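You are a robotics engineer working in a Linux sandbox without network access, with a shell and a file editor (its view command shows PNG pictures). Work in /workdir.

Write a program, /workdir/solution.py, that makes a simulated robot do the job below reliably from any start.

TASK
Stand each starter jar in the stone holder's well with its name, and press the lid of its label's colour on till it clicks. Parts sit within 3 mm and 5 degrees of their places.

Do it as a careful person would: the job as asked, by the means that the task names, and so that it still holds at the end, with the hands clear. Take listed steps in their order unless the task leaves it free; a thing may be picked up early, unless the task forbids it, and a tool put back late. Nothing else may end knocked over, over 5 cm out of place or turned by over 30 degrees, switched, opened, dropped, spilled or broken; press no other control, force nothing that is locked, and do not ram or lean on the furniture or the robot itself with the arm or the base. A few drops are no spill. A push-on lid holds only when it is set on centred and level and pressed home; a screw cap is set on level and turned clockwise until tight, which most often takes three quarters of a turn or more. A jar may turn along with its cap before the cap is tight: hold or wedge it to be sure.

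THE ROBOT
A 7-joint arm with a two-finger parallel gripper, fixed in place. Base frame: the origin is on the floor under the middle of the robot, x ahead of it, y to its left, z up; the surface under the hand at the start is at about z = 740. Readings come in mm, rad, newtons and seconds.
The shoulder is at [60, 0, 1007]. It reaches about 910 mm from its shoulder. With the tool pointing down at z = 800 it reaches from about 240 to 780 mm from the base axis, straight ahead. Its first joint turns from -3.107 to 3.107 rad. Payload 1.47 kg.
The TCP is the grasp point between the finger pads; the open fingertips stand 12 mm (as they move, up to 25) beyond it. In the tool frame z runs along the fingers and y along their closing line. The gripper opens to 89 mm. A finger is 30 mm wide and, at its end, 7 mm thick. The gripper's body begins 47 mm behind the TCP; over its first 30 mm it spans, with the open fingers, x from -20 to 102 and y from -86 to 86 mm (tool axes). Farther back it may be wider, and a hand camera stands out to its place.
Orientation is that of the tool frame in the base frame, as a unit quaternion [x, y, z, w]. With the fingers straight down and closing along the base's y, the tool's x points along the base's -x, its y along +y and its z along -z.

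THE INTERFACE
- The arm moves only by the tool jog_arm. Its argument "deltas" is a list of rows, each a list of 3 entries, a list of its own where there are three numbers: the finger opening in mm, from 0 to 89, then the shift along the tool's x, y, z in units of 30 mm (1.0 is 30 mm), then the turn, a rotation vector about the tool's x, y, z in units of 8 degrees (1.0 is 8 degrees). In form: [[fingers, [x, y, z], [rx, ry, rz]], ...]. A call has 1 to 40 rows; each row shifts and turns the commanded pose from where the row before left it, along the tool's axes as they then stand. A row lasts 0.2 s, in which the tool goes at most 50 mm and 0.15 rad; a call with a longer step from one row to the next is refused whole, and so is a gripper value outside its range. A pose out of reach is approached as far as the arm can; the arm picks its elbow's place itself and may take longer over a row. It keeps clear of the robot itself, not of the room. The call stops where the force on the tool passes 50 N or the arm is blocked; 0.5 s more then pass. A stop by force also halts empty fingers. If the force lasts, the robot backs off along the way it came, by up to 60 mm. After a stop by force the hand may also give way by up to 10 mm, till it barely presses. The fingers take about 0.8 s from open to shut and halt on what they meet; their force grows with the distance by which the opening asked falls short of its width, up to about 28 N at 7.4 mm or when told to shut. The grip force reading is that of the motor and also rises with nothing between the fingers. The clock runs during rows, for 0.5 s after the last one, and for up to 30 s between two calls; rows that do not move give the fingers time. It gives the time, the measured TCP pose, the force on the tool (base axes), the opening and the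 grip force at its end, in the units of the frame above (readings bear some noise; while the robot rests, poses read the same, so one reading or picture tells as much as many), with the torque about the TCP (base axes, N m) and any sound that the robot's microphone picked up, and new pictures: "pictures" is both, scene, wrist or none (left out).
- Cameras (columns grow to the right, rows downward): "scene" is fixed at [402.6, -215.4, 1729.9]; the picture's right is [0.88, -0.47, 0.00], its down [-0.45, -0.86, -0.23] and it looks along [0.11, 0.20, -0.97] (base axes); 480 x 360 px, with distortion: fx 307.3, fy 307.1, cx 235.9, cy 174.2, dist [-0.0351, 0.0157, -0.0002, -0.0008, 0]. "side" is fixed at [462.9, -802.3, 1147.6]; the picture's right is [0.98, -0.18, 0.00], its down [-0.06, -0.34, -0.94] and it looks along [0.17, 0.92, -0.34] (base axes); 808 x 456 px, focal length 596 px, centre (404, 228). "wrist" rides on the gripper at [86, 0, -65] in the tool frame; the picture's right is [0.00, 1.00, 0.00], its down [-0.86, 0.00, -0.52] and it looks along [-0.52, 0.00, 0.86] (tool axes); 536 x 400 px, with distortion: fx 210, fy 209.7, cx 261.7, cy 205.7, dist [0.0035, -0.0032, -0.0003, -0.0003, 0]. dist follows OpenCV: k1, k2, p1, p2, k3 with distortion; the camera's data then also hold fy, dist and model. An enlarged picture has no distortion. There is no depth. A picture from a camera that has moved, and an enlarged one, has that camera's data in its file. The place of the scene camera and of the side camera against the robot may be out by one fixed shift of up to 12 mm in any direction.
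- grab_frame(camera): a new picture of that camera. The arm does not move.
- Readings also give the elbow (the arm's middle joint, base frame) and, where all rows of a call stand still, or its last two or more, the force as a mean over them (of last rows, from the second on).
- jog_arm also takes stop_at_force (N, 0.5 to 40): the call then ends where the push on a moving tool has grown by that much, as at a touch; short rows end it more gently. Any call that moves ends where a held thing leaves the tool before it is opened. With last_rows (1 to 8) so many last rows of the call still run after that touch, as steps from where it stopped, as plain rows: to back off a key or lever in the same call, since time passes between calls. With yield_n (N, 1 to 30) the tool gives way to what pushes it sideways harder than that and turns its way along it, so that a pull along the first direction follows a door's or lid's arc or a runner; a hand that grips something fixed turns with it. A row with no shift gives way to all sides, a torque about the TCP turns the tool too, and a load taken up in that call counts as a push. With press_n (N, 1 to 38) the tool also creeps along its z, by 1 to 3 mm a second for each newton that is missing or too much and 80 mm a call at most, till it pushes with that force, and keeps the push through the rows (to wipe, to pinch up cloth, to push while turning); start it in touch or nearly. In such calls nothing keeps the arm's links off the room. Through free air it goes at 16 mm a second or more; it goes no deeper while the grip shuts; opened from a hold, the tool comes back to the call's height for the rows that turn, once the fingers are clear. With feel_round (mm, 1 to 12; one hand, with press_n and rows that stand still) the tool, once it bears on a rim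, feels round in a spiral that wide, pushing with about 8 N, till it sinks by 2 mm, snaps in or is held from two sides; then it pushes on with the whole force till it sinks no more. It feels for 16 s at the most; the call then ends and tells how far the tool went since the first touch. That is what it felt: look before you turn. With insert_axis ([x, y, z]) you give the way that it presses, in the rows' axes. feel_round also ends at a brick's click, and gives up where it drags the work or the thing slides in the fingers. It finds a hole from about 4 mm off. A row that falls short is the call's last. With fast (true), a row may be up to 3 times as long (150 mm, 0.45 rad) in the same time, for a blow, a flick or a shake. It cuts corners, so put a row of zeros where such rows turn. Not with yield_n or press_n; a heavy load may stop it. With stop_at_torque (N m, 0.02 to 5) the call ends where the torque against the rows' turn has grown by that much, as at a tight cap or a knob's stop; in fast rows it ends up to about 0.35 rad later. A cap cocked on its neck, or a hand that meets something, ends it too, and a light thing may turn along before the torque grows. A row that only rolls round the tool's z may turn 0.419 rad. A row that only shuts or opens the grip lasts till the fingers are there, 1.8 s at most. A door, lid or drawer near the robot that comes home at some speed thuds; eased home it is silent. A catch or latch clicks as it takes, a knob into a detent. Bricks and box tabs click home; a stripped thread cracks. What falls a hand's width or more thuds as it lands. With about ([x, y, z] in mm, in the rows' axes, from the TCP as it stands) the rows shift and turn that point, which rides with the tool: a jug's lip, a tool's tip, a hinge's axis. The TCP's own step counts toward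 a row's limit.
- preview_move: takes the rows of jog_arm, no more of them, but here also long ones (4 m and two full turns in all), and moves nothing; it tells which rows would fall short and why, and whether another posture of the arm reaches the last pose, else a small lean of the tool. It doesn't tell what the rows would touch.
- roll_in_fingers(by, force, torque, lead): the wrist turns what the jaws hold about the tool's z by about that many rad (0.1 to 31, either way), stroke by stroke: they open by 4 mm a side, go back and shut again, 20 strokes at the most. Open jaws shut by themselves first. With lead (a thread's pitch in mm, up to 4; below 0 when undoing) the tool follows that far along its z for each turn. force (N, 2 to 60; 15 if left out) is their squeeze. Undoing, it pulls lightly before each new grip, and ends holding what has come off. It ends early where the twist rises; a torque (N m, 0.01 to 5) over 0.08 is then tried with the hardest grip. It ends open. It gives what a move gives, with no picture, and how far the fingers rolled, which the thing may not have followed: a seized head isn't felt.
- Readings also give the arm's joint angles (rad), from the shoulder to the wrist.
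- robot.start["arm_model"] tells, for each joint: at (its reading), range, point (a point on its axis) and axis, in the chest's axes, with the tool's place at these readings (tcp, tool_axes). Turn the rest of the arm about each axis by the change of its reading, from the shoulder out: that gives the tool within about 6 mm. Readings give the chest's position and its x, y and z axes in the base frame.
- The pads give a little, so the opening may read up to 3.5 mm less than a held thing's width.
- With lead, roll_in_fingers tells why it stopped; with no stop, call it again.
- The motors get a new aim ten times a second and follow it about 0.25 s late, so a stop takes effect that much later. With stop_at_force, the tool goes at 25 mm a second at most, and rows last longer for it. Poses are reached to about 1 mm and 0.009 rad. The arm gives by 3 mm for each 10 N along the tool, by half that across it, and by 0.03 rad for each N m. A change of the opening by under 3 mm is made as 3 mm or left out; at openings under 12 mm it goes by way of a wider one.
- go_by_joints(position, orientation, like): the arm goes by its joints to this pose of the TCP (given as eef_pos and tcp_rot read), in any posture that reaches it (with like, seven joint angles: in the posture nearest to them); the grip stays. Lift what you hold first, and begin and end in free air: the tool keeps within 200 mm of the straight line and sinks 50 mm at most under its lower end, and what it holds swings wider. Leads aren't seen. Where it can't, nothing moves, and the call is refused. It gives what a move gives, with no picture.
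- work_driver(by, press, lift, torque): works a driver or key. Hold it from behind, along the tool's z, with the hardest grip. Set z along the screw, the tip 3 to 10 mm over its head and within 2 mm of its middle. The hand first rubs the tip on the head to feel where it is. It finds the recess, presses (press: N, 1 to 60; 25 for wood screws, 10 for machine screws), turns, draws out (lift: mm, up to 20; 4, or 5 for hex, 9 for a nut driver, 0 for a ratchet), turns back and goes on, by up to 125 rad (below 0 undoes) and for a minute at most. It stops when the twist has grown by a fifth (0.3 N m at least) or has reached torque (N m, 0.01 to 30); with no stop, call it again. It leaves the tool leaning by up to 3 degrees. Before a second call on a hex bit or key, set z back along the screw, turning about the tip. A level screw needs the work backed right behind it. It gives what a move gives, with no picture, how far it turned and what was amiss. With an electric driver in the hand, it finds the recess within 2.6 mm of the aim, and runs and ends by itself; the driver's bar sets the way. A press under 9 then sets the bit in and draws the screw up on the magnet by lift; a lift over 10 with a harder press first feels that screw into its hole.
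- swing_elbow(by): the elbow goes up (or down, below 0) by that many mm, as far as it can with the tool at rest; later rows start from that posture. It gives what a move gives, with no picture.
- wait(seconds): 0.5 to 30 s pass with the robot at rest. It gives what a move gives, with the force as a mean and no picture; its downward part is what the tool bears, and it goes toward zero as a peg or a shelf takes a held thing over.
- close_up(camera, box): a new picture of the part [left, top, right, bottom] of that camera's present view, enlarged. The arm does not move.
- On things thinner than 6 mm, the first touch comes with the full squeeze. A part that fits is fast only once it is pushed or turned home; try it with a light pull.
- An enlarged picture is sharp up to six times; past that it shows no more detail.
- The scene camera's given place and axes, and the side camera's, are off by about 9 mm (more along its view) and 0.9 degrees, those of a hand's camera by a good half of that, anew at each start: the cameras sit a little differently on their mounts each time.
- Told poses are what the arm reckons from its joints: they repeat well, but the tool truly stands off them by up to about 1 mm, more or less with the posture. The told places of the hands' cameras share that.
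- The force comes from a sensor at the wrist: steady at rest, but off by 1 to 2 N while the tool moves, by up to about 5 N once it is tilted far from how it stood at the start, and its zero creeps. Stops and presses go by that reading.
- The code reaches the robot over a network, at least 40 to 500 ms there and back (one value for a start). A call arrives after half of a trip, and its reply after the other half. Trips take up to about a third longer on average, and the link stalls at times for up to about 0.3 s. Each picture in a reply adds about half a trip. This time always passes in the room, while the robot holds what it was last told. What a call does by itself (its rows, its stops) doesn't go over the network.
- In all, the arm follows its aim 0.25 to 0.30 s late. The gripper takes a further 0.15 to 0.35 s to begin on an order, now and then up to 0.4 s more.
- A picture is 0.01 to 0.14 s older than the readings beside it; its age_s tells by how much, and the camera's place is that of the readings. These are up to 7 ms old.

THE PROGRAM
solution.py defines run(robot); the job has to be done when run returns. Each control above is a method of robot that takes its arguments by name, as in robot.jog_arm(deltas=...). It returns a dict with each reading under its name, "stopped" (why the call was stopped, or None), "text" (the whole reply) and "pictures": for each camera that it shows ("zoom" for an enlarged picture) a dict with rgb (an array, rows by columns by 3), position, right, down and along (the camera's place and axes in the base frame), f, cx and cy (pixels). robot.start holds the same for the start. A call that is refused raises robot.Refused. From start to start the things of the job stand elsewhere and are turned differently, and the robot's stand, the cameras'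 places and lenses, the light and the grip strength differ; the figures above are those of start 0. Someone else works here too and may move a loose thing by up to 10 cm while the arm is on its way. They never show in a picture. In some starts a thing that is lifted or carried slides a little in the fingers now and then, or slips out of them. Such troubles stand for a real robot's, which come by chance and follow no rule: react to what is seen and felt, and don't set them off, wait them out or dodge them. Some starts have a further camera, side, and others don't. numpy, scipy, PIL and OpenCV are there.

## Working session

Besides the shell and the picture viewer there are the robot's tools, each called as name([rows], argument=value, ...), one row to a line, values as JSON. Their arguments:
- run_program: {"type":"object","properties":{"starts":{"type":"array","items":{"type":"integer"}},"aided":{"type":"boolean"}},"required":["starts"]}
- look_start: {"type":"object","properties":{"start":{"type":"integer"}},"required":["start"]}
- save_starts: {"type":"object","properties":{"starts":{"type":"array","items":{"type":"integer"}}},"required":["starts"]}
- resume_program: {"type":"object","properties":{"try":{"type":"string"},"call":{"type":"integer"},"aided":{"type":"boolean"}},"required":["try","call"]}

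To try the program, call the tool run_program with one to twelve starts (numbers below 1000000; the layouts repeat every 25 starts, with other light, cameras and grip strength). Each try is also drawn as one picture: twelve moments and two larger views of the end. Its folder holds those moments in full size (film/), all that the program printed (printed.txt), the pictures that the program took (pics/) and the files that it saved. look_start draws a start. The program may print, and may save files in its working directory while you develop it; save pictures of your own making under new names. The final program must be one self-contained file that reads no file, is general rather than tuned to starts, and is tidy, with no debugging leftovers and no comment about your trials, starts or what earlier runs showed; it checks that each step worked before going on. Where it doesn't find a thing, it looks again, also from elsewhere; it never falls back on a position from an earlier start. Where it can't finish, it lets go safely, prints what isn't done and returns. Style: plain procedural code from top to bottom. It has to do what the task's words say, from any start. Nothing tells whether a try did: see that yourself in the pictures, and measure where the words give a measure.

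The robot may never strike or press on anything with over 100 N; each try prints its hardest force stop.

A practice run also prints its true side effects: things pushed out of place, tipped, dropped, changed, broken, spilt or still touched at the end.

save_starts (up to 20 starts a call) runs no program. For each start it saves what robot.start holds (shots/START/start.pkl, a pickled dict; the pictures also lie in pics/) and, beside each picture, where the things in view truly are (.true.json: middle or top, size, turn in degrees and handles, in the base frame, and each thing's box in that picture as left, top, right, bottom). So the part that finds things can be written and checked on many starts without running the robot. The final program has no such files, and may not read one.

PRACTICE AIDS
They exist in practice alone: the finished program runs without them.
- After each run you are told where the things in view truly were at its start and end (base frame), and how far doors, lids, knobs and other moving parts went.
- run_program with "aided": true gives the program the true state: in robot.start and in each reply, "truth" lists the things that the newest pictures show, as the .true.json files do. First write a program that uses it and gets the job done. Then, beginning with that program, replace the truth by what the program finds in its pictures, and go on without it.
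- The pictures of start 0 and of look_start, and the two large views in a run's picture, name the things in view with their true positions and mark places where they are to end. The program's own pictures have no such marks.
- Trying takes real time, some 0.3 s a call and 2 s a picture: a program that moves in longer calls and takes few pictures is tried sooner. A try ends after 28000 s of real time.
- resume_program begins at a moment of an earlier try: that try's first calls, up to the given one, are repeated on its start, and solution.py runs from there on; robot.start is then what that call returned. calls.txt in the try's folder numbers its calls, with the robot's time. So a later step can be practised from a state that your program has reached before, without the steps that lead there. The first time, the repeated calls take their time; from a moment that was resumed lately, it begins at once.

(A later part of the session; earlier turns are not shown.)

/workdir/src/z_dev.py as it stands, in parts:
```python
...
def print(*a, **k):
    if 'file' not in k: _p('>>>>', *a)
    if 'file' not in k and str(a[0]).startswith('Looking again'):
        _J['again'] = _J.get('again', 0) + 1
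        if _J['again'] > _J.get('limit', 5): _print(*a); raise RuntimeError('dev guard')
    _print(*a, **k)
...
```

run_program(starts=[13,14,15,16,17,18,19,20,21,22,23,24], aided=true)

```text
start 13: the program ran to its end; ended at 410 s after 241 calls; force stops 0; side effects: none; picture: runs/012_start13/film.png
truly, at the start (base frame, mm): jar holder middle [680.0, -50.0, 756.0], turned -90.0 degrees; rye starter jar middle [770.0, -313.0, 781.0], turned 147.0 degrees; wheat starter jar middle [623.0, -407.0, 781.0], turned 104.0 degrees; spelt starter jar middle [687.0, 211.0, 781.0], turned 130.0 degrees; barley starter jar middle [651.0, 323.0, 781.0], turned -148.0 degrees; red lid middle [525.0, -57.0, 748.0], turned -105.0 degrees; yellow lid middle [792.0, 141.0, 748.0], turned -76.0 degrees; green lid middle [782.0, 33.0, 748.0], turned -174.0 degrees; blue lid middle [543.0, -224.0, 748.0], turned -14.0 degrees
truly, at the end (base frame, mm): jar holder middle [680.0, -50.0, 756.0], turned -90.0 degrees; rye starter jar middle [693.0, 73.0, 793.0], turned 179.0 degrees; wheat starter jar middle [693.0, -9.0, 793.0], turned -172.0 degrees; spelt starter jar middle [693.0, -92.0, 793.0], turned 68.0 degrees; barley starter jar middle [693.0, -173.0, 793.0], turned 126.0 degrees; red lid middle [693.0, 73.0, 830.0], turned -44.0 degrees; yellow lid middle [693.0, -9.0, 830.0], turned -139.0 degrees; green lid middle [693.0, -92.0, 830.0], turned 108.0 degrees; blue lid middle [693.0, -173.0, 830.0], turned -45.0 degrees
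Looking again: the rye jar slipped out of the fingers.
Looking again: the fingers did not get round the rye jar.
All jars stand in their wells with their lids on.

start 14: the program ran to its end; ended at 410 s after 271 calls; force stops 0; side effects: none; picture: runs/012_start14/film.png
truly, at the start (base frame, mm): jar holder middle [443.0, 22.0, 756.0], turned -26.0 degrees; rye starter jar middle [529.0, -164.0, 781.0], turned -108.0 degrees; wheat starter jar middle [681.0, -122.0, 781.0], turned 136.0 degrees; spelt starter jar middle [451.0, 240.0, 781.0], turned 137.0 degrees; barley starter jar middle [615.0, 204.0, 781.0], turned 84.0 degrees; red lid middle [741.0, 21.0, 748.0], turned -26.0 degrees; yellow lid middle [720.0, 151.0, 748.0], turned 10.0 degrees; green lid middle [704.0, -260.0, 748.0], turned 3.0 degrees; blue lid middle [848.0, -181.0, 748.0], turned 94.0 degrees
truly, at the end (base frame, mm): jar holder middle [443.0, 22.0, 756.0], turned -26.0 degrees; rye starter jar middle [338.0, 87.0, 793.0], turned 165.0 degrees; wheat starter jar middle [412.0, 51.0, 793.0], turned 155.0 degrees; spelt starter jar middle [485.0, 15.0, 793.0], turned 108.0 degrees; barley starter jar middle [559.0, -22.0, 793.0], turned 62.0 degrees; red lid middle [338.0, 87.0, 830.0], turned 109.0 degrees; yellow lid middle [412.0, 51.0, 830.0], turned 4.0 degrees; green lid middle [485.0, 15.0, 830.0], turned 29.0 degrees; blue lid middle [559.0, -22.0, 830.0], turned 96.0 degrees
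Looking again: the rye jar is not where it was.
Looking again: the rye jar can't be made out in the fingers.
All jars stand in their wells with their lids on.

start 15: the program ran to its end; ended at 307 s after 195 calls; force stops 0; side effects: none; picture: runs/012_start15/film.png
truly, at the start (base frame, mm): jar holder middle [658.0, -92.0, 756.0], turned -96.0 degrees; rye starter jar middle [774.0, -331.0, 781.0], turned -128.0 degrees; wheat starter jar middle [528.0, -321.0, 781.0], turned -74.0 degrees; spelt starter jar middle [732.0, 338.0, 781.0], turned 39.0 degrees; barley starter jar middle [739.0, 207.0, 781.0], turned -163.0 degrees; red lid middle [608.0, 153.0, 748.0], turned -108.0 degrees; yellow lid middle [515.0, -5.0, 748.0], turned -5.0 degrees; green lid middle [784.0, -157.0, 748.0], turned -89.0 degrees; blue lid middle [489.0, -141.0, 748.0], turned 139.0 degrees
truly, at the end (base frame, mm): jar holder middle [658.0, -92.0, 756.0], turned -96.0 degrees; rye starter jar middle [683.0, 29.0, 793.0], turned -98.0 degrees; wheat starter jar middle [675.0, -52.0, 793.0], turned 4.0 degrees; spelt starter jar middle [667.0, -135.0, 793.0], turned -48.0 degrees; barley starter jar middle [659.0, -215.0, 793.0], turned 119.0 degrees; red lid middle [683.0, 29.0, 830.0], turned -100.0 degrees; yellow lid middle [675.0, -52.0, 830.0], turned 36.0 degrees; green lid middle [667.0, -135.0, 830.0], turned -165.0 degrees; blue lid middle [659.0, -215.0, 830.0], turned 97.0 degrees
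All jars stand in their wells with their lids on.

start 16: the program ran to its end; ended at 306 s after 184 calls; force stops 0; side effects: none; picture: runs/012_start16/film.png
truly, at the start (base frame, mm): jar holder middle [723.0, -89.0, 756.0], turned 100.0 degrees; rye starter jar middle [487.0, -270.0, 781.0], turned 59.0 degrees; wheat starter jar middle [578.0, -229.0, 781.0], turned -120.0 degrees; spelt starter jar middle [622.0, 164.0, 781.0], turned 82.0 degrees; barley starter jar middle [676.0, 260.0, 781.0], turned 58.0 degrees; red lid middle [419.0, -39.0, 748.0], turned -83.0 degrees; yellow lid middle [572.0, 61.0, 748.0], turned 19.0 degrees; green lid middle [710.0, -381.0, 748.0], turned 114.0 degrees; blue lid middle [461.0, -141.0, 748.0], turned 34.0 degrees
truly, at the end (base frame, mm): jar holder middle [723.0, -89.0, 756.0], turned 100.0 degrees; rye starter jar middle [734.0, -212.0, 793.0], turned 83.0 degrees; wheat starter jar middle [720.0, -132.0, 793.0], turned -138.0 degrees; spelt starter jar middle [705.0, -51.0, 793.0], turned 22.0 degrees; barley starter jar middle [690.0, 29.0, 793.0], turned -1.0 degrees; red lid middle [734.0, -212.0, 830.0], turned -126.0 degrees; yellow lid middle [720.0, -132.0, 830.0], turned -38.0 degrees; green lid middle [705.0, -51.0, 830.0], turned 102.0 degrees; blue lid middle [690.0, 29.0, 830.0], turned 9.0 degrees
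Looking again: the rye jar is not where it was.
All jars stand in their wells with their lids on.

start 17: the program ran to its end; ended at 364 s after 210 calls; force stops 0; side effects: none; picture: runs/012_start17/film.png
truly, at the start (base frame, mm): jar holder middle [680.0, 0.0, 756.0], turned -90.0 degrees; rye starter jar middle [454.0, -194.0, 781.0], turned -94.0 degrees; wheat starter jar middle [761.0, -281.0, 781.0], turned 85.0 degrees; spelt starter jar middle [493.0, 25.0, 781.0], turned 90.0 degrees; barley starter jar middle [515.0, 302.0, 781.0], turned 177.0 degrees; red lid middle [623.0, 252.0, 748.0], turned -122.0 degrees; yellow lid middle [594.0, 421.0, 748.0], turned -32.0 degrees; green lid middle [783.0, -68.0, 748.0], turned -98.0 degrees; blue lid middle [562.0, -187.0, 748.0], turned -78.0 degrees
truly, at the end (base frame, mm): jar holder middle [680.0, 0.0, 756.0], turned -90.0 degrees; rye starter jar middle [693.0, 123.0, 793.0], turned -56.0 degrees; wheat starter jar middle [693.0, 41.0, 793.0], turned 153.0 degrees; spelt starter jar middle [693.0, -41.0, 793.0], turned 33.0 degrees; barley starter jar middle [693.0, -123.0, 793.0], turned 94.0 degrees; red lid middle [693.0, 123.0, 830.0], turned -95.0 degrees; yellow lid middle [693.0, 41.0, 830.0], turned -23.0 degrees; green lid middle [693.0, -41.0, 830.0], turned -176.0 degrees; blue lid middle [693.0, -123.0, 830.0], turned -109.0 degrees
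All jars stand in their wells with their lids on.

start 18: the program ran to its end; ended at 455 s after 294 calls; force stops 0; side effects: none; picture: runs/012_start18/film.png
truly, at the start (base frame, mm): jar holder middle [569.0, -124.0, 756.0], turned -3.0 degrees; rye starter jar middle [686.0, -374.0, 781.0], turned 138.0 degrees; wheat starter jar middle [594.0, -346.0, 781.0], turned -142.0 degrees; spelt starter jar middle [610.0, 36.0, 781.0], turned 48.0 degrees; barley starter jar middle [596.0, 209.0, 781.0], turned 82.0 degrees; red lid middle [430.0, 82.0, 748.0], turned 170.0 degrees; yellow lid middle [753.0, 65.0, 748.0], turned -13.0 degrees; green lid middle [499.0, -511.0, 748.0], turned 146.0 degrees; blue lid middle [496.0, -307.0, 748.0], turned 133.0 degrees
truly, at the end (base frame, mm): jar holder middle [569.0, -124.0, 756.0], turned -3.0 degrees; rye starter jar middle [447.0, -104.0, 793.0], turned 154.0 degrees; wheat starter jar middle [529.0, -110.0, 793.0], turned -121.0 degrees; spelt starter jar middle [611.0, -114.0, 793.0], turned 32.0 degrees; barley starter jar middle [693.0, -119.0, 793.0], turned 51.0 degrees; red lid middle [447.0, -104.0, 830.0], turned 144.0 degrees; yellow lid middle [529.0, -110.0, 830.0], turned -30.0 degrees; green lid middle [611.0, -114.0, 830.0], turned -179.0 degrees; blue lid middle [693.0, -119.0, 830.0], turned 159.0 degrees
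Looking again: the blue lid does not go onto its seat.
All jars stand in their wells with their lids on.

start 19: the program ran to its end; ended at 364 s after 190 calls; force stops 0; side effects: none; picture: runs/012_start19/film.png
truly, at the start (base frame, mm): jar holder middle [742.0, 44.0, 756.0], turned -88.0 degrees; rye starter jar middle [447.0, -112.0, 781.0], turned -86.0 degrees; wheat starter jar middle [445.0, 8.0, 781.0], turned -113.0 degrees; spelt starter jar middle [526.0, 77.0, 781.0], turned -176.0 degrees; barley starter jar middle [573.0, 178.0, 781.0], turned -172.0 degrees; red lid middle [682.0, 343.0, 748.0], turned 5.0 degrees; yellow lid middle [564.0, 285.0, 748.0], turned -28.0 degrees; green lid middle [686.0, -238.0, 748.0], turned 77.0 degrees; blue lid middle [608.0, -45.0, 748.0], turned -11.0 degrees
truly, at the end (base frame, mm): jar holder middle [742.0, 44.0, 756.0], turned -88.0 degrees; rye starter jar middle [750.0, 168.0, 793.0], turned -56.0 degrees; wheat starter jar middle [754.0, 85.0, 793.0], turned -57.0 degrees; spelt starter jar middle [756.0, 4.0, 793.0], turned 124.0 degrees; barley starter jar middle [759.0, -78.0, 793.0], turned 122.0 degrees; red lid middle [750.0, 168.0, 830.0], turned 28.0 degrees; yellow lid middle [754.0, 85.0, 830.0], turned -1.0 degrees; green lid middle [756.0, 4.0, 830.0], turned 159.0 degrees; blue lid middle [759.0, -78.0, 830.0], turned -64.0 degrees
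All jars stand in their wells with their lids on.

start 20: the program ran to its end; ended at 371 s after 263 calls; force stops 0; side effects: none; picture: runs/012_start20/film.png
truly, at the start (base frame, mm): jar holder middle [714.0, -80.0, 756.0], turned 92.0 degrees; rye starter jar middle [501.0, -202.0, 781.0], turned -91.0 degrees; wheat starter jar middle [826.0, -390.0, 781.0], turned -32.0 degrees; spelt starter jar middle [622.0, 220.0, 781.0], turned 68.0 degrees; barley starter jar middle [603.0, 359.0, 781.0], turned 14.0 degrees; red lid middle [473.0, 34.0, 748.0], turned 114.0 degrees; yellow lid middle [470.0, 154.0, 748.0], turned 6.0 degrees; green lid middle [575.0, -118.0, 748.0], turned 116.0 degrees; blue lid middle [617.0, -423.0, 748.0], turned 20.0 degrees
truly, at the end (base frame, mm): jar holder middle [714.0, -80.0, 756.0], turned 92.0 degrees; rye starter jar middle [707.0, -204.0, 793.0], turned -84.0 degrees; wheat starter jar middle [704.0, -122.0, 793.0], turned -10.0 degrees; spelt starter jar middle [701.0, -39.0, 793.0], turned -8.0 degrees; barley starter jar middle [698.0, 42.0, 793.0], turned 35.0 degrees; red lid middle [707.0, -204.0, 830.0], turned 60.0 degrees; yellow lid middle [704.0, -122.0, 830.0], turned -62.0 degrees; green lid middle [701.0, -39.0, 830.0], turned 96.0 degrees; blue lid middle [698.0, 42.0, 830.0], turned 121.0 degrees
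All jars stand in their wells with their lids on.

start 21: the program ran to its end; ended at 381 s after 240 calls; force stops 0; side effects: none; picture: runs/012_start21/film.png
truly, at the start (base frame, mm): jar holder middle [601.0, -173.0, 756.0], turned 159.0 degrees; rye starter jar middle [530.0, -471.0, 781.0], turned 6.0 degrees; wheat starter jar middle [535.0, -347.0, 781.0], turned -166.0 degrees; spelt starter jar middle [649.0, 16.0, 781.0], turned -53.0 degrees; barley starter jar middle [494.0, 175.0, 781.0], turned 126.0 degrees; red lid middle [731.0, 156.0, 748.0], turned 76.0 degrees; yellow lid middle [760.0, 40.0, 748.0], turned -147.0 degrees; green lid middle [793.0, -399.0, 748.0], turned 79.0 degrees; blue lid middle [639.0, -340.0, 748.0], turned 117.0 degrees
truly, at the end (base frame, mm): jar holder middle [601.0, -173.0, 756.0], turned 159.0 degrees; rye starter jar middle [711.0, -229.0, 793.0], turned 31.0 degrees; wheat starter jar middle [635.0, -199.0, 793.0], turned -150.0 degrees; spelt starter jar middle [559.0, -169.0, 793.0], turned -77.0 degrees; barley starter jar middle [482.0, -140.0, 793.0], turned 85.0 degrees; red lid middle [711.0, -229.0, 830.0], turned 43.0 degrees; yellow lid middle [635.0, -199.0, 830.0], turned -166.0 degrees; green lid middle [559.0, -169.0, 830.0], turned 131.0 degrees; blue lid middle [482.0, -140.0, 830.0], turned 150.0 degrees
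Looking again: the rye jar has not stayed on its seat.
All jars stand in their wells with their lids on.

start 22: the program ran to its end; ended at 319 s after 225 calls; force stops 0; side effects: none; picture: runs/012_start22/film.png
truly, at the start (base frame, mm): jar holder middle [643.0, -52.0, 756.0], turned -90.0 degrees; rye starter jar middle [765.0, -356.0, 781.0], turned -52.0 degrees; wheat starter jar middle [508.0, -125.0, 781.0], turned -47.0 degrees; spelt starter jar middle [610.0, 191.0, 781.0], turned 39.0 degrees; barley starter jar middle [512.0, 157.0, 781.0], turned 173.0 degrees; red lid middle [462.0, -1.0, 748.0], turned 137.0 degrees; yellow lid middle [790.0, 271.0, 748.0], turned 168.0 degrees; green lid middle [661.0, -380.0, 748.0], turned 71.0 degrees; blue lid middle [407.0, -253.0, 748.0], turned -169.0 degrees
truly, at the end (base frame, mm): jar holder middle [643.0, -52.0, 756.0], turned -90.0 degrees; rye starter jar middle [656.0, 71.0, 793.0], turned -18.0 degrees; wheat starter jar middle [656.0, -12.0, 793.0], turned 18.0 degrees; spelt starter jar middle [655.0, -94.0, 793.0], turned -30.0 degrees; barley starter jar middle [655.0, -176.0, 793.0], turned 99.0 degrees; red lid middle [656.0, 71.0, 830.0], turned -165.0 degrees; yellow lid middle [656.0, -12.0, 830.0], turned -153.0 degrees; green lid middle [655.0, -94.0, 830.0], turned 42.0 degrees; blue lid middle [655.0, -176.0, 830.0], turned 172.0 degrees
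All jars stand in their wells with their lids on.

start 23: the program ran to its end; ended at 330 s after 202 calls; force stops 0; side effects: none; picture: runs/012_start23/film.png
truly, at the start (base frame, mm): jar holder middle [703.0, 89.0, 756.0], turned -83.0 degrees; rye starter jar middle [553.0, -160.0, 781.0], turned 141.0 degrees; wheat starter jar middle [507.0, -277.0, 781.0], turned -144.0 degrees; spelt starter jar middle [526.0, 325.0, 781.0], turned 103.0 degrees; barley starter jar middle [771.0, 351.0, 781.0], turned -132.0 degrees; red lid middle [522.0, 71.0, 748.0], turned 149.0 degrees; yellow lid middle [532.0, 171.0, 748.0], turned 179.0 degrees; green lid middle [831.0, -202.0, 748.0], turned -155.0 degrees; blue lid middle [685.0, -283.0, 748.0], turned 66.0 degrees
truly, at the end (base frame, mm): jar holder middle [703.0, 89.0, 756.0], turned -83.0 degrees; rye starter jar middle [701.0, 213.0, 793.0], turned 177.0 degrees; wheat starter jar middle [711.0, 131.0, 793.0], turned -51.0 degrees; spelt starter jar middle [720.0, 50.0, 793.0], turned 121.0 degrees; barley starter jar middle [730.0, -31.0, 793.0], turned 149.0 degrees; red lid middle [701.0, 213.0, 830.0], turned -152.0 degrees; yellow lid middle [711.0, 131.0, 830.0], turned -140.0 degrees; green lid middle [720.0, 50.0, 830.0], turned -77.0 degrees; blue lid middle [730.0, -31.0, 830.0], turned 38.0 degrees
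All jars stand in their wells with their lids on.

start 24: the program ran to its end; ended at 404 s after 251 calls; force stops 0; side effects: none; picture: runs/012_start24/film.png
truly, at the start (base frame, mm): jar holder middle [659.0, 7.0, 756.0], turned -106.0 degrees; rye starter jar middle [511.0, -288.0, 781.0], turned -37.0 degrees; wheat starter jar middle [677.0, -305.0, 781.0], turned -124.0 degrees; spelt starter jar middle [519.0, 398.0, 781.0], turned 172.0 degrees; barley starter jar middle [676.0, 278.0, 781.0], turned 104.0 degrees; red lid middle [800.0, 385.0, 748.0], turned -151.0 degrees; yellow lid middle [798.0, 257.0, 748.0], turned -5.0 degrees; green lid middle [479.0, 77.0, 748.0], turned 160.0 degrees; blue lid middle [579.0, 254.0, 748.0], turned 35.0 degrees
truly, at the end (base frame, mm): jar holder middle [659.0, 7.0, 756.0], turned -106.0 degrees; rye starter jar middle [705.0, 123.0, 793.0], turned 5.0 degrees; wheat starter jar middle [683.0, 44.0, 793.0], turned -65.0 degrees; spelt starter jar middle [660.0, -35.0, 793.0], turned 166.0 degrees; barley starter jar middle [638.0, -114.0, 793.0], turned 118.0 degrees; red lid middle [705.0, 123.0, 830.0], turned -93.0 degrees; yellow lid middle [683.0, 44.0, 830.0], turned 66.0 degrees; green lid middle [660.0, -35.0, 830.0], turned -174.0 degrees; blue lid middle [638.0, -114.0, 830.0], turned 49.0 degrees
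Looking again: the fingers did not get round the yellow lid.
All jars stand in their wells with their lids on.
```

```bash
cd /workdir; grep -H '!!' runs/012_*/dev.txt | cut -c10-200; cat > ctx.sh <<'EOF'
# usage: ctx.sh run pattern before after
grep -B$3 -A$4 "$2" runs/$1/dev.txt | cut -c1-210
EOF
sh ctx.sh 012_start14 "Looking again" 14 1
```

```text
start13/dev.txt:   !! #45 TRUTH rye starter jar [770.0, -310.0, 781.0] -> [748.0, -261.0, 781.0] tilt 0
start13/dev.txt:   !! #215 TRUTH spelt starter jar [691.0, -91.0, 793.0] -> [693.0, -92.0, 793.0] tilt 0
start14/dev.txt:   !! #18 TRUTH rye starter jar [529.0, -164.0, 781.0] -> [579.0, -223.0, 781.0] tilt 0
start14/dev.txt:   !! #103 TRUTH spelt starter jar [451.0, 240.0, 781.0] -> [451.0, 238.0, 781.0] tilt 0
start15/dev.txt:   !! #126 TRUTH wheat starter jar [674.0, -52.0, 793.0] -> [676.0, -53.0, 793.0] tilt 0
start15/dev.txt:   !! #136 TRUTH green lid [784.0, -157.0, 748.0] -> [784.0, -155.0, 748.0] tilt 0
start16/dev.txt:   !! #18 TRUTH rye starter jar [487.0, -270.0, 781.0] -> [435.0, -292.0, 781.0] tilt 0
start16/dev.txt:   !! #128 TRUTH yellow lid [572.0, 61.0, 748.0] -> [572.0, 63.0, 748.0] tilt 0
start17/dev.txt:   !! #204 TRUTH barley starter jar [691.0, -123.0, 793.0] -> [693.0, -124.0, 793.0] tilt 0
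start18/dev.txt:   !! #117 TRUTH rye starter jar [446.0, -104.0, 793.0] -> [449.0, -105.0, 794.0] tilt 4
start18/dev.txt:   !! #117 TRUTH red lid [447.0, -104.0, 831.0] -> [451.0, -106.0, 831.0] tilt 4
start18/dev.txt:   !! #118 TRUTH rye starter jar [449.0, -105.0, 794.0] -> [447.0, -104.0, 793.0] tilt 0
start18/dev.txt:   !! #118 TRUTH red lid [451.0, -106.0, 831.0] -> [447.0, -104.0, 830.0] tilt 0
start18/dev.txt:   !! #148 TRUTH yellow lid [531.0, -110.0, 831.0] -> [529.0, -110.0, 830.0] tilt 0
start18/dev.txt:   !! #184 TRUTH spelt starter jar [610.0, -114.0, 793.0] -> [612.0, -114.0, 794.0] tilt 1
start19/dev.txt:   !! #152 TRUTH spelt starter jar [755.0, 4.0, 793.0] -> [757.0, 4.0, 793.0] tilt 0
start20/dev.txt:   !! #168 TRUTH yellow lid [470.0, 154.0, 748.0] -> [471.0, 152.0, 748.0] tilt 0
start22/dev.txt:   !! #116 TRUTH rye starter jar [654.0, 71.0, 793.0] -> [656.0, 71.0, 793.0] tilt 0
start22/dev.txt:   !! #163 TRUTH spelt starter jar [654.0, -94.0, 793.0] -> [656.0, -94.0, 793.0] tilt 0
start23/dev.txt:   !! #148 TRUTH yellow lid [713.0, 131.0, 831.0] -> [711.0, 131.0, 830.0] tilt 0
start23/dev.txt:   !! #174 TRUTH spelt starter jar [719.0, 51.0, 793.0] -> [721.0, 50.0, 793.0] tilt 1
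start24/dev.txt:   !! #138 TRUTH yellow lid [798.0, 257.0, 748.0] -> [842.0, 328.0, 748.0] tilt 0
start24/dev.txt:   !! #197 TRUTH wheat starter jar [682.0, 44.0, 793.0] -> [684.0, 44.0, 793.0] tilt 1
start24/dev.txt:   !! #198 TRUTH wheat starter jar [684.0, 44.0, 793.0] -> [682.0, 44.0, 793.0] tilt 0
start24/dev.txt:   !! #198 TRUTH yellow lid [684.0, 44.0, 831.0] -> [682.0, 44.0, 830.0] tilt 0
   find_route 443,85,954 
#16 t26.5 jog16 p[443.1, 85.5, 954.3] F[-0.1, -0.1, -0.1] w88.8 q[ 0.6 -0.3 -0.4  2.3 -0.1  1.1 -1.3] 
   calibrate 0.74 [-3.9 -2.   6.2  0.2  2.3 11.9] [442.1  21.1 770.2 -26.1] g[ 99.4  99.4 101.3] 
   spot_leaflet [844.5  71.2  10. ] 
   spot_jars yellow[ 681.  -124.7  738.2]err[ 0.  -2.7 -1.8] tt0 green[449.  239.  738.2]err[-2.  -1.  -1.8] tt0 red[ 528.7 -165.4  738.2]err[-0.3 -1.4 -1.8] tt0 blue[614.2 200.8 738.2]err[-0.8 -3.2 -1.8] tt0 
   spot_lid red 1.00 [741.4  19.3 738.2] err[ 0.4 -1.7 -1.8] tt0 
   spot_lid yellow 1.00 [720.7 149.2 738.2] err[ 0.7 -1.8 -1.8] tt0 
   spot_lid green 1.00 [ 703.8 -262.8  738.2] err[-0.2 -2.8 -1.8] tt0 
   spot_lid blue 1.00 [ 848.3 -183.6  738.2] err[ 0.3 -2.6 -1.8] tt0 
   choose_grasp rye jar rank0 [ 528.7 -165.4  798.2  -19.4   10. ] 78.0 
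   find_route 529,-165,878 
   !! #18 TRUTH rye starter jar [529.0, -164.0, 781.0] -> [579.0, -223.0, 781.0] tilt 0
#18 t33.6 jog18 p[527.6, -167.0, 878.9] F[0.1, 0.0, -0.1] w77.9 q[ 0.2  0.1 -0.6  2.3  0.1  0.6 -0.1] 
   locate False 
>>>> Looking again: the rye jar is not where it was.
   find_route 476,-240,1058 
--
   #33 meas rye jar True [98 78 97] base[ 578.5 -224.2  738.2] hand[-24.   -1.8 137.9] ax[ 0.  -0.  57.3] d50.5 err[-0.5 -1.2 -1.8] tt0
   locate True 
#34 t54.3 jog1 p[578.5, -223.9, 878.7] F[-0.1, -0.2, -0.1] w77.9 q[-0.2  0.3 -0.2  2.   0.1  0.7 -0.1] 
#35 t59.2 jog21 stop5 p[577.8, -223.5, 797.2] F[-0.1, -0.4, -0.1] w77.9 q[-0.2  0.5 -0.2  2.   0.2  0.5 -0.1] 
   #36 meas rye jar True [45 83 97] base[ 578.6 -224.2  738.2] hand[-9.3 -0.4 58.5] ax[ 0.  -0.  57.3] d50.5 err[-0.4 -1.2 -1.8] tt0
#37 t60.4 wai0 p[577.7, -223.5, 797.1] F[-0.1, -0.35, -0.08] w77.9 q[-0.2  0.5 -0.2  2.   0.2  0.5 -0.1] 
#38 t62.6 jog2 p[577.9, -223.0, 797.3] F[-0.08, -0.03, -0.03] w54.1 q[-0.2  0.5 -0.2  2.   0.2  0.5 -0.1] 
#39 t63.5 jog1 p[577.5, -223.8, 807.2] F[-0.1, -0.3, -1.8] w54.1 q[-0.2  0.4 -0.2  2.   0.2  0.5 -0.1] 
#40 t64.6 wai0 p[577.5, -223.5, 806.9] F[-0.18, -0.23, -2.15] w54.1 q[-0.2  0.4 -0.2  2.   0.2  0.5 -0.1] 
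   pick_up 2.07N 
   find_route 578,-224,847 338,85,847 338,85,847 
#41 t73.4 jog39 p[337.6, 85.2, 848.4] F[-0.1, -0.1, -2.2] w54.1 q[ 0.1 -0.3  0.1  2.7  0.2  0.9 -2.4] 
   #42 meas rye jar True [32 81 86] base[336.2  85.4 791. ] hand[-8.7  0.3 56.7] ax[-0.2  0.5 57.3] d50.5 err[-0.9 -0.2  0. ] tt0
   #42 meas rye jar False [34] base[353.1  70.  809.1] hand[-27.9   0.3  34.8] ax[-21.2  19.8  49.4] d50.5 err[ 0.9 -1.8 12.5] tt0
>>>> Looking again: the rye jar can't be made out in the fingers.
   choose_grasp rye jar rank0 [ 412.3 -142.4  798.2  -22.    10. ] 78.0 
```

```bash
cd /workdir && sh ctx.sh 012_start18 "Looking again" 75 12 | grep -v find_route
```

```text
   #182 meas green lid True [92 97] base[ 609.1 -113.9  836.1] hand[-1.5 -0.3 25.1] ax[-0.5  0.2 57.3] d52.5 err[-1.9  0.1 -2.9] tt1
   line_up [-0.   0.2 -0. ] 
#183 t299.5 jog7 stop4 p[607.0, -113.6, 845.8] F[0.1, 0.4, 0.5] w54.4 q[-0.1  0.3 -0.1  2.   0.1  0.6 -0.1] stopped in row 7: TOUCH
   !! #184 TRUTH spelt starter jar [610.0, -114.0, 793.0] -> [612.0, -114.0, 794.0] tilt 1
#184 t301.9 jog8 pres25 p[610.0, -113.6, 843.5] F[-6.53, 2.21, 19.63] w54.4 q[-0.1  0.3 -0.1  2.   0.1  0.6 -0.1] heard: snap
   .. #185 TRUTH green lid [613.0, -115.0, 831.0] -> [611.0, -114.0, 830.0] tilt 0
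#185 t304.5 jog2 p[609.6, -113.7, 843.4] F[0.13, 0.19, -0.15] w64.3 q[-0.1  0.3 -0.1  2.   0.1  0.6 -0.1] 
#186 t306.1 jog4 p[608.0, -113.7, 886.4] F[0.2, -0.2, -0.3] w64.3 q[-0.1  0.3 -0.1  2.   0.1  0.7 -0. ] 
   #187 meas green lid True [100 100] base[ 609.8 -113.9  819.5] hand[-8.6 -1.  66. ] ax[ 0.6  0.2 57.3] d52.5 err[-1.1  0.1 -2.5] tt0
   #187 meas green lid True [100 100] base[ 609.8 -113.9  819.4] hand[-8.6 -1.  66. ] ax[ 0.8  0.3 57.3] d52.5 err[-1.1  0.1 -2.6] tt0
   locate True 
   choose_grasp blue lid rank0 [ 495.6 -306.9  762.1  -35.2    0. ] 78.0 
#188 t310.8 jog14 p[494.4, -306.7, 841.4] F[0.0, -0.1, -0.1] w77.2 q[-0.3  0.4 -0.3  2.   0.1  0.8 -0.1] 
   #189 meas blue lid True [100  94] base[ 495.1 -305.9  737.9] hand[  0.5  -1.7 103.7] ax[ 0.  -0.  57.3] d52.5 err[-0.9  1.1 -2.1] tt0
   locate True 
#190 t312.1 jog1 p[495.4, -305.9, 841.4] F[-0.1, 0.1, 0.0] w77.5 q[-0.3  0.4 -0.3  2.   0.1  0.8 -0.1] 
#191 t316.9 jog20 stop5 p[495.5, -305.3, 761.6] F[-0.1, 0.4, -0.1] w77.2 q[-0.4  0.5 -0.2  2.   0.2  0.6 -0.1] 
   #192 meas blue lid True [100 100] base[ 495.3 -306.   737.7] hand[ 0.3 -0.1 23.8] ax[ 0.  -0.  57.3] d52.5 err[-0.7  1.  -2.3] tt0
#193 t318.5 wai0 p[495.6, -305.3, 761.7] F[-0.14, 0.11, -0.06] w77.2 q[-0.4  0.5 -0.2  2.   0.2  0.6 -0.1] 
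#194 t320.8 jog2 p[495.6, -305.2, 761.7] F[-0.16, 0.09, -0.03] w54.4 q[-0.4  0.5 -0.2  2.   0.2  0.6 -0.1] 
#195 t321.7 jog1 p[495.7, -305.8, 771.3] F[-0.4, 0.2, -0.1] w54.4 q[-0.4  0.5 -0.3  2.   0.2  0.7 -0.1] 
#196 t323.0 wai0 p[495.8, -305.9, 771.3] F[-0.24, 0.18, -0.36] w54.4 q[-0.4  0.5 -0.3  2.   0.2  0.7 -0.1] 
   pick_up 0.30N 
#197 t330.6 jog32 p[692.0, -117.7, 871.7] F[-0.2, 0.3, -0.1] w54.4 q[-0.1  0.7 -0.1  1.3  0.1  1.1 -0. ] 
   #198 meas blue lid True [92 97] base[ 691.  -118.3  847. ] hand[-0.6 -0.2 24.5] ax[ 1.2  0.  57.3] d52.5 err[-1.8  0.7 -3. ] tt0
   measure_holder [ 0.6 -0.2  0.2  0. ] 2.1+0.1 
   #198 meas barley jar True [66 67 89] base[ 692.1 -118.6  749.7] hand[  0.5  -0.4 121.8] ax[ 0.   0.  57.3] d50.1 err[-0.9  0.4 -2.3] tt0
#199 t332.0 jog1 p[691.7, -118.6, 860.8] F[0.0, 0.0, -0.2] w54.4 q[-0.1  0.7 -0.1  1.4  0.1  1.  -0. ] 
   #200 meas blue lid True [ 92 100] base[ 691.  -119.2  835.6] hand[-0.8 -0.2 24.6] ax[ 0.5 -0.  57.3] d52.5 err[-1.9  0.8 -3.4] tt1
#201 t333.3 jog1 p[693.6, -117.7, 860.5] F[0.1, -0.1, -0.1] w54.4 q[-0.1  0.7 -0.1  1.4  0.1  1.  -0. ] 
   #202 meas blue lid True [ 81 100] base[ 693.1 -118.4  835.9] hand[-0.7 -0.1 24.5] ax[ 0.3  0.1 57.3] d52.5 err[-1.9  0.7 -3.1] tt1
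#203 t334.6 jog1 p[692.4, -118.6, 860.6] F[0.1, 0.3, -0.1] w54.4 q[-0.1  0.7 -0.1  1.4  0.1  1.  -0. ] 
   #204 meas blue lid True [ 88 100] base[ 692.1 -118.9  835.8] hand[-0.6 -0.1 24.4] ax[ 0.2  0.2 57.3] d52.5 err[-1.9  0.1 -3.2] tt1
   line_up [ 0.   0.3 -0. ] 
#205 t336.5 jog7 stop4 p[692.8, -118.8, 854.8] F[-0.4, 0.3, 0.0] w54.4 q[-0.1  0.7 -0.1  1.4  0.1  1.  -0. ] stopped in row 4: TOUCH
#206 t337.9 jog2 p[691.7, -118.8, 874.9] F[0.0, 0.2, -0.3] w54.4 q[-0.1  0.7 -0.1  1.4  0.1  1.1 -0. ] 
   #207 meas blue lid True [ 90 100] base[ 691.4 -119.   849.8] hand[-0.5 -0.2 24.4] ax[-0.4  0.  57.3] d52.5 err[-1.7  1.  -3.2] tt1
   measure_holder [ 0.5 -0.2  0.2  0. ] 2.2+0.0 
   #207 meas barley jar True [66 75 89] base[ 692.2 -118.8  749.8] hand[ -2.8   0.  124.5] ax[ 0.   0.  57.3] d49.9 err[-0.8  0.2 -2.2] tt0
#208 t339.2 jog1 p[692.0, -118.8, 861.0] F[-0.1, 0.0, -0.1] w54.4 q[-0.1  0.7 -0.1  1.4  0.1  1.  -0. ] 
   #209 meas blue lid True [ 90 100] base[ 691.3 -118.9  835.7] hand[-0.6 -0.1 24.4] ax[ 0.   0.  57.3] d52.5 err[-1.7  1.1 -3.3] tt1
#210 t340.6 jog1 p[692.6, -118.5, 860.5] F[0.0, 0.1, -0.1] w54.4 q[-0.1  0.7 -0.1  1.4  0.1  1.  -0. ] 
   #211 meas blue lid True [ 83 100] base[ 692.2 -118.7  835.6] hand[-0.7 -0.2 24.5] ax[-0.   0.5 57.3] d52.5 err[-1.8  0.4 -3.4] tt2
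   line_up [-0.1 -0.1  0. ] 
#212 t342.6 jog7 stop4 p[692.4, -118.4, 854.4] F[-0.9, 0.6, 0.0] w54.4 q[-0.1  0.7 -0.1  1.4  0.1  1.  -0. ] stopped in row 4: TOUCH
#213 t344.1 jog2 p[692.7, -119.1, 874.5] F[0.0, 0.4, -0.2] w54.4 q[-0.1  0.7 -0.1  1.4  0.1  1.1 -0. ] 
   #214 meas blue lid True [ 92 100] base[ 692.5 -119.4  849.9] hand[-0.7 -0.2 24.5] ax[-0.1  0.2 57.3] d52.5 err[-1.5  0.6 -3.1] tt1
   measure_holder [ 0.6 -0.3  0.2  0. ] 2.0+0.1 
   #214 meas barley jar True [64 78 89] base[ 692.5 -118.9  749.7] hand[ -3.9  -0.2 124.6] ax[ 0.   0.  57.3] d49.8 err[-0.5  0.1 -2.3] tt0
#215 t345.4 jog1 p[692.8, -118.5, 861.4] F[0.2, -0.4, 0.2] w54.4 q[-0.1  0.7 -0.1  1.4  0.1  1.  -0. ] 
   #216 meas blue lid True [ 85 100] base[ 692.  -118.9  836. ] hand[-0.7 -0.2 24.5] ax[ 0.3  0.4 57.3] d52.5 err[-1.9  0.1 -3. ] tt1
   line_up [ 0.4  0.  -0. ] 
#217 t347.5 jog7 stop4 p[692.4, -118.3, 854.2] F[-0.4, 0.3, -0.2] w54.4 q[-0.1  0.7 -0.1  1.4  0.1  1.  -0. ] stopped in row 4: TOUCH
#218 t349.1 jog3 p[692.4, -119.1, 874.3] F[-0.1, 0.1, -0.4] w54.4 q[-0.1  0.7 -0.1  1.4  0.1  1.1 -0. ] 
   #219 meas blue lid True [ 88 100] base[ 692.2 -119.7  849.4] hand[-0.8 -0.2 24.5] ax[ 0.   0.4 57.3] d52.5 err[-1.8  0.4 -3.6] tt1
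   measure_holder [ 0.5 -0.3  0.2  0. ] 2.2+0.1 
   #219 meas barley jar True [64 75 89] base[ 692.4 -118.9  749.8] hand[ -4.3  -1.1 124.1] ax[ 0.   0.  57.3] d49.7 err[-0.6  0.1 -2.2] tt0
#220 t350.6 jog1 p[692.5, -118.3, 860.4] F[0.1, 0.3, -0.4] w54.4 q[-0.1  0.7 -0.1  1.4  0.1  1.  -0. ] 
   #221 meas blue lid True [ 83 100] base[ 692.1 -118.9  835.9] hand[-0.7 -0.2 24.4] ax[ 0.2  0.3 57.3] d52.5 err[-1.9  0.1 -3.1] tt1
   line_up [ 0.4  0.  -0. ] 
#222 t352.5 jog7 stop4 p[692.4, -118.3, 854.1] F[-0.9, -0.1, 0.3] w54.4 q[-0.1  0.7 -0.1  1.4  0.1  1.  -0. ] stopped in row 4: TOUCH
#223 t354.1 jog3 p[692.6, -119.1, 874.4] F[0.0, 0.0, -0.4] w54.4 q[-0.1  0.7 -0.1  1.4  0.1  1.1 -0. ] 
   #224 meas blue lid True [ 83 100] base[ 692.3 -119.5  849.5] hand[-0.8 -0.2 24.5] ax[ 0.2  0.3 57.3] d52.5 err[-1.6  0.5 -3.5] tt1
   measure_holder [ 0.5 -0.2  0.2  0.1] 2.1+0.1 
   #224 meas barley jar True [64 78 89] base[ 692.3 -118.9  749.8] hand[ -4.5  -1.  124.2] ax[ 0.   0.  57.3] d49.6 err[-0.7  0.1 -2.2] tt0
#225 t355.4 jog1 p[692.6, -118.7, 861.1] F[0.0, 0.1, -0.3] w54.4 q[-0.1  0.7 -0.1  1.4  0.1  1.  -0. ] 
   #226 meas blue lid True [ 92 100] base[ 692.7 -119.1  836.5] hand[-0.8 -0.2 24.5] ax[ 0.1  0.  57.3] d52.5 err[-1.3  0.9 -3.5] tt1
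   line_up [-0.4  0.2 -0. ] 
#227 t357.4 jog7 stop4 p[692.7, -119.0, 854.9] F[-0.4, 0.2, -0.2] w54.4 q[-0.1  0.7 -0.1  1.4  0.1  1.  -0. ] stopped in row 4: TOUCH
>>>> Looking again: the blue lid does not go onto its seat.
   choose_grasp blue lid rank0 [649.6  20.6 762.1   2.    0. ] 78.0 
   free_spot (array([649.6,  20.6, 737.7]), np.float64(0.034906585039886584)) 
#228 t364.2 jog27 p[649.8, 20.8, 781.3] F[0.1, 0.1, -0.5] w54.4 q[ 0.1  0.6 -0.   1.8  0.   0.7 -0. ] 
   #229 meas blue lid True [ 96 100] base[650.   20.1 750.6] hand[-0.8 -0.3 31.1] ax[ 0.4  0.3 57.3] d52.5 err[-2.   0.1 -2.4] tt1
#230 t365.6 jog1 p[649.1, 19.9, 783.8] F[-0.2, 0.0, -0.4] w54.4 q[ 0.1  0.6 -0.   1.8  0.   0.7 -0. ] 
#231 t367.5 jog9 stop3 p[649.0, 19.7, 768.5] F[0.0, 0.2, -0.5] w54.4 q[ 0.1  0.6 -0.   1.8  0.   0.7 -0. ] stopped in row 6: TOUCH
#232 t369.0 jog2 p[649.1, 19.8, 768.6] F[-0.01, 0.01, -0.35] w77.2 q[ 0.1  0.6 -0.   1.8  0.   0.7 -0. ] 
#233 t370.6 jog4 p[648.4, 20.6, 828.7] F[0.0, 0.3, -0.3] w77.5 q[ 0.1  0.5 -0.   1.8  0.   0.8 -0. ] 
#234 t375.0 jog16 p[476.7, -240.6, 1057.9] F[2.0, 0.2, -1.0] w88.8 q[-0.3 -0.4 -0.2  2.5 -0.2  0.4  0.2] 
#235 t376.4 go_0 p[475.4, -239.8, 1057.5] F[2.0, -0.2, -1.1] w88.8 q[-0.6 -0.4  0.1  2.5  0.1  0.4 -0.1] 
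```

```bash
cd /workdir && cat > st.py <<'EOF'
import re,sys,glob,numpy as np
np.set_printoptions(precision=2,suppress=True,linewidth=200)
arr=lambda s: np.array([float(x) for x in s.split()])
allb={'lid':[],'jar':[]}
for f in sorted(sum([glob.glob(f'runs/{a}*/dev.txt') for a in sys.argv[1:]],[])):
    L=open(f).read().split('\n'); last={}; out=[]; cur=None; held=False
    for l in L:
        m=re.search(r'meas (\w+) (\w+) True .*hand\[([^\]]*)\]',l)
        if m:
            key=(m[1],m[2])
            if not held: pre=(key,arr(m[3]))
            elif key==cur['key'] and cur['b'] is None: cur['b']=arr(m[3])-pre[1]
        if 'pick_up' in l: held=True; cur=dict(key=pre[0],b=None,n=0); out.append(cur)
        if held and ' stop4 ' in l: cur['n']+=1
        if held and re.search(r' w(6\d|7\d)\.',l): held=False
    print(f[5:-8].ljust(14),' '.join(f"{o['key'][1][0]}{o['n']}"+(f"({o['b'][0]:+.1f},{o['b'][2]:+.1f})" if o['b'] is not None else '') for o in out))
    for o in out:
        if o['b'] is not None: allb[o['key'][1]].append(o['b'])
for k,v in allb.items(): print(k,np.median(v,0),np.percentile(v,[16,84],axis=0))
EOF
python3 st.py 012
```

```text
012_start13    j0 j1(-0.4,+0.7) j1(-1.4,+1.0) j1(-0.1,+8.1) j1(+1.1,+9.3) l1(-0.2,+3.8) l3(-1.3,+2.8) l2(-1.1,+1.2) l1(-1.4,+0.8)
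012_start14    j0(+0.6,-1.8) j1(-0.7,+0.4) j1(-0.9,+0.6) j1(-0.9,+0.4) j1(-0.8,+0.3) l1(-0.9,+0.7) l1(-0.6,+0.1) l3(-0.6,+0.2) l0(-0.5,+0.6) l3(-0.8,+0.8)
012_start15    j1(+0.1,+0.0) j1(-0.9,+0.5) j1(+0.6,-0.8) j1(-0.2,-0.7) l1(-0.8,+0.7) l1(-0.6,+0.3) l2(-0.7,+0.7) l3(-0.8,+0.6)
012_start16    j1(-0.3,+0.5) j1(-0.7,+0.5) j1(+0.6,+1.7) j1(-0.5,+0.4) l1(-1.0,+0.9) l1(-1.0,+0.7) l1(-0.6,+0.8) l1(-0.4,+0.5)
012_start17    j1(-0.5,+0.2) j2(-0.8,+1.3) j1(-0.5,-0.4) j1(+0.0,-1.9) l2(-0.6,+0.5) l1(-0.6,+0.1) l2(-0.8,+1.0) l2(-0.9,+0.7)
012_start18    j1(-0.3,+0.6) j1(-1.1,+0.3) j1(-0.1,+1.1) j1(-0.8,+0.4) l2(-0.9,+0.6) l1(-1.0,+0.8) l3(-0.7,+0.8) l5(-0.9,+0.7) l5(-0.9,+0.7)
012_start19    j1(-0.1,+0.0) j1(-0.2,+0.2) j1(-0.2,-0.5) j1(+0.0,-1.5) l1(-0.2,+0.0) l1(-0.6,+0.4) l1(-0.3,+0.2) l3(-0.8,+0.6)
012_start20    j1(+0.6,+2.5) j0(+1.6,-2.0) j1(-0.4,-2.7) j1(+0.4,+2.4) j3(-0.9,+1.2) l4(-0.6,+0.8) l1(-0.8,+0.9) l3(-0.7,+0.6) l5(-0.8,+0.6)
012_start21    j1(+0.3,-2.2) j1(-0.4,-1.9) j1(+0.2,+3.2) j1(-0.7,+0.7) l1(-0.4,+0.3) l2(-0.6,+2.9) l0(-0.1,+0.0) l3(-0.5,+0.6) l3(-0.6,+0.7)
012_start22    j1(+0.3,+0.1) j2(-0.6,+0.6) j1(-0.4,+0.1) j1(-0.3,+0.0) l1(-0.3,+0.1) l1(+0.0,-0.2) l2(-1.7,+5.8) l5(-0.7,+0.8)
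012_start23    j1(-0.5,+0.5) j1(-1.5,+0.5) j1(-0.3,+0.4) j1(-0.7,+0.2) l2(-0.9,+0.5) l1(-0.5,+0.3) l2(-0.3,+0.2) l1(-0.7,+0.5)
012_start24    j1(-0.7,+0.5) j1(-0.8,+3.7) j1(-0.6,+0.6) j1(-0.2,+3.3) l0(+0.2,-0.3) l1(-0.4,+0.6) l0(+0.7,-0.8) l1(-0.7,+0.6) l2(-0.6,+0.6) l1(-0.8,+0.7)
lid [-0.7  0.3  0.6] [[-0.9  -0.54  0.2 ]
 [-0.33  1.04  0.8 ]]
jar [-0.4  0.1  0.4] [[-0.8  -0.5  -0.72]
 [ 0.3   0.9   1.36]]
```

```bash
cd /workdir && sh ctx.sh 012_start21 "Looking again" 12 0 | grep -v find_route; sh ctx.sh 012_start18 "#117 TRUTH rye" 8 6 | grep -v find_route
```

```text
   measure_holder [-0.2 -0.3  0.6 -0.1] 2.1+1.9 
#29 t58.6 jog1 p[708.5, -229.8, 832.8] F[0.0, -0.5, -2.3] w54.0 q[-0.3  0.9 -0.2  1.1  0.1  1.1 -0.1] 
   #30 meas rye jar True [43 94 89] base[ 710.1 -230.7  773.3] hand[ 0.4 -0.6 59.3] ax[-0.7  0.  57.3] d50.7 err[ 1.6 -0.7  0.3] tt1
#31 t59.9 jog1 p[709.2, -229.2, 834.6] F[-0.1, 0.0, -2.1] w54.0 q[-0.3  0.9 -0.2  1.1  0.1  1.1 -0.1] 
   #32 meas rye jar True [48 97 89] base[ 710.9 -230.1  773.7] hand[-0.1 -0.3 60.7] ax[-1.   0.3 57.3] d50.6 err[ 1.1 -0.9 -1.3] tt1
#33 t61.2 jog1 p[710.3, -228.9, 836.3] F[0.2, -0.2, -2.1] w54.0 q[-0.3  0.9 -0.2  1.   0.1  1.2 -0.1] 
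   #34 meas rye jar True [43 97 86] base[ 710.7 -229.7  775.4] hand[-0.1 -0.4 60.8] ax[-0.3  0.2 57.3] d50.6 err[ 0.5 -0.5 -1.6] tt1
   line_up [ 0.   0.3 -0. ] 
#35 t64.1 jog9 stop4 p[711.1, -229.3, 811.7] F[-0.2, -0.5, -1.9] w54.0 q[-0.3  1.  -0.2  1.1  0.1  1.1 -0.1] stopped in row 9: TOUCH
#36 t65.7 jog2 p[711.1, -229.3, 811.7] F[-0.2, -0.39, -0.52] w64.0 q[-0.3  1.  -0.2  1.1  0.1  1.1 -0.1] 
#37 t67.4 jog4 p[710.8, -229.1, 871.7] F[0.3, -0.4, 0.0] w64.0 q[-0.3  0.9 -0.2  1.   0.1  1.3 -0.1] 
   locate False 
>>>> Looking again: the rye jar has not stayed on its seat.
   line_up [-0.3  0.3 -0. ] 
#110 t185.0 jog7 stop4 p[442.6, -103.1, 845.5] F[-0.1, 0.3, 0.4] w54.8 q[-0.1 -0.1 -0.1  2.6 -0.   0.5  0. ] stopped in row 6: TOUCH
#111 t187.3 jog8 pres25 p[445.8, -103.8, 835.7] F[-4.47, 1.13, 16.66] w54.8 q[-0.1 -0.1 -0.1  2.6 -0.   0.4  0. ] 
#112 t189.9 jog2 p[445.7, -103.8, 836.1] F[0.33, 0.0, -0.37] w63.6 q[-0.1 -0.1 -0.1  2.6 -0.   0.4  0. ] 
#113 t191.5 jog4 p[443.2, -102.9, 884.9] F[0.2, 0.1, -0.6] w63.6 q[-0.1 -0.2 -0.1  2.6 -0.1  0.6  0. ] 
#114 t193.4 jog2 p[443.4, -102.9, 884.7] F[0.15, 0.04, -0.55] w0.0 q[-0.1 -0.2 -0.1  2.6 -0.1  0.6  0. ] 
#115 t194.6 jog1 p[459.8, -107.0, 875.7] F[0.1, 0.2, 0.0] w0.0 q[-0.1 -0.2 -0.1  2.5 -0.   0.6  0. ] 
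#116 t196.2 jog5 stop4 p[459.8, -107.8, 864.5] F[-0.1, 0.1, 0.9] w0.0 q[-0.1 -0.1 -0.1  2.6 -0.   0.5  0. ] stopped in row 5: TOUCH
   !! #117 TRUTH rye starter jar [446.0, -104.0, 793.0] -> [449.0, -105.0, 794.0] tilt 4
   !! #117 TRUTH red lid [447.0, -104.0, 831.0] -> [451.0, -106.0, 831.0] tilt 4
#117 t198.6 jog8 pres36 p[464.6, -108.9, 863.5] F[-6.42, 1.79, 28.12] w0.0 q[-0.1 -0.1 -0.1  2.5 -0.   0.5  0. ] heard: snap
   !! #118 TRUTH rye starter jar [449.0, -105.0, 794.0] -> [447.0, -104.0, 793.0] tilt 0
   !! #118 TRUTH red lid [451.0, -106.0, 831.0] -> [447.0, -104.0, 830.0] tilt 0
#118 t199.6 jog1 p[459.4, -107.3, 882.3] F[0.3, 0.1, -0.7] w0.0 q[-0.1 -0.2 -0.1  2.5 -0.   0.6  0. ] 
#119 t201.6 jog2 p[459.5, -107.3, 882.3] F[0.31, 0.14, -0.31] w64.0 q[-0.1 -0.2 -0.1  2.5 -0.   0.6  0. ] 
```

```bash
cd /workdir && cat rp.py | head -50; python3 rp.py 012_21:34,38 012_14:42 012_18:204
```

```text
import glob,json,cv2,numpy as np,os
def picmap(run):
    ns=[int(l.split()[0]) for l in open(run+'/calls.txt') if l.split() and l.split()[0].isdigit() and l.split()[-1] in('close_up','grab_frame')]
    fs=sorted(f for f in glob.glob(run+'/pics/*.png') if not os.path.basename(f).startswith('000'))
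    fs.sort(key=lambda f:int(os.path.basename(f).split('_')[0]))
    return dict(zip(ns,fs))
def loadpic(f):
    d=json.load(open(f[:-3]+'json')); d['rgb']=cv2.imread(f)[...,::-1].copy(); return d
if __name__=='__main__':
    import sys
    from mont import mont
    ims=[]
    for a in sys.argv[1:]:
        r,ns=a.split(':'); r=glob.glob('runs/'+r.replace('_','_start'))[0]; m=picmap(r)
        for n in ns.split(','):
            im=cv2.imread(m[int(n)]); s=min(530/im.shape[1],400/im.shape[0]); im=cv2.resize(im,None,fx=s,fy=s,interpolation=cv2.INTER_AREA)
            cv2.putText(im,a.split(':')[0]+' #'+n,(5,18),0,.55,(0,255,255),2); ims.append(im)
    mont(ims,min(3,len(ims)),'pics/a.png')
```

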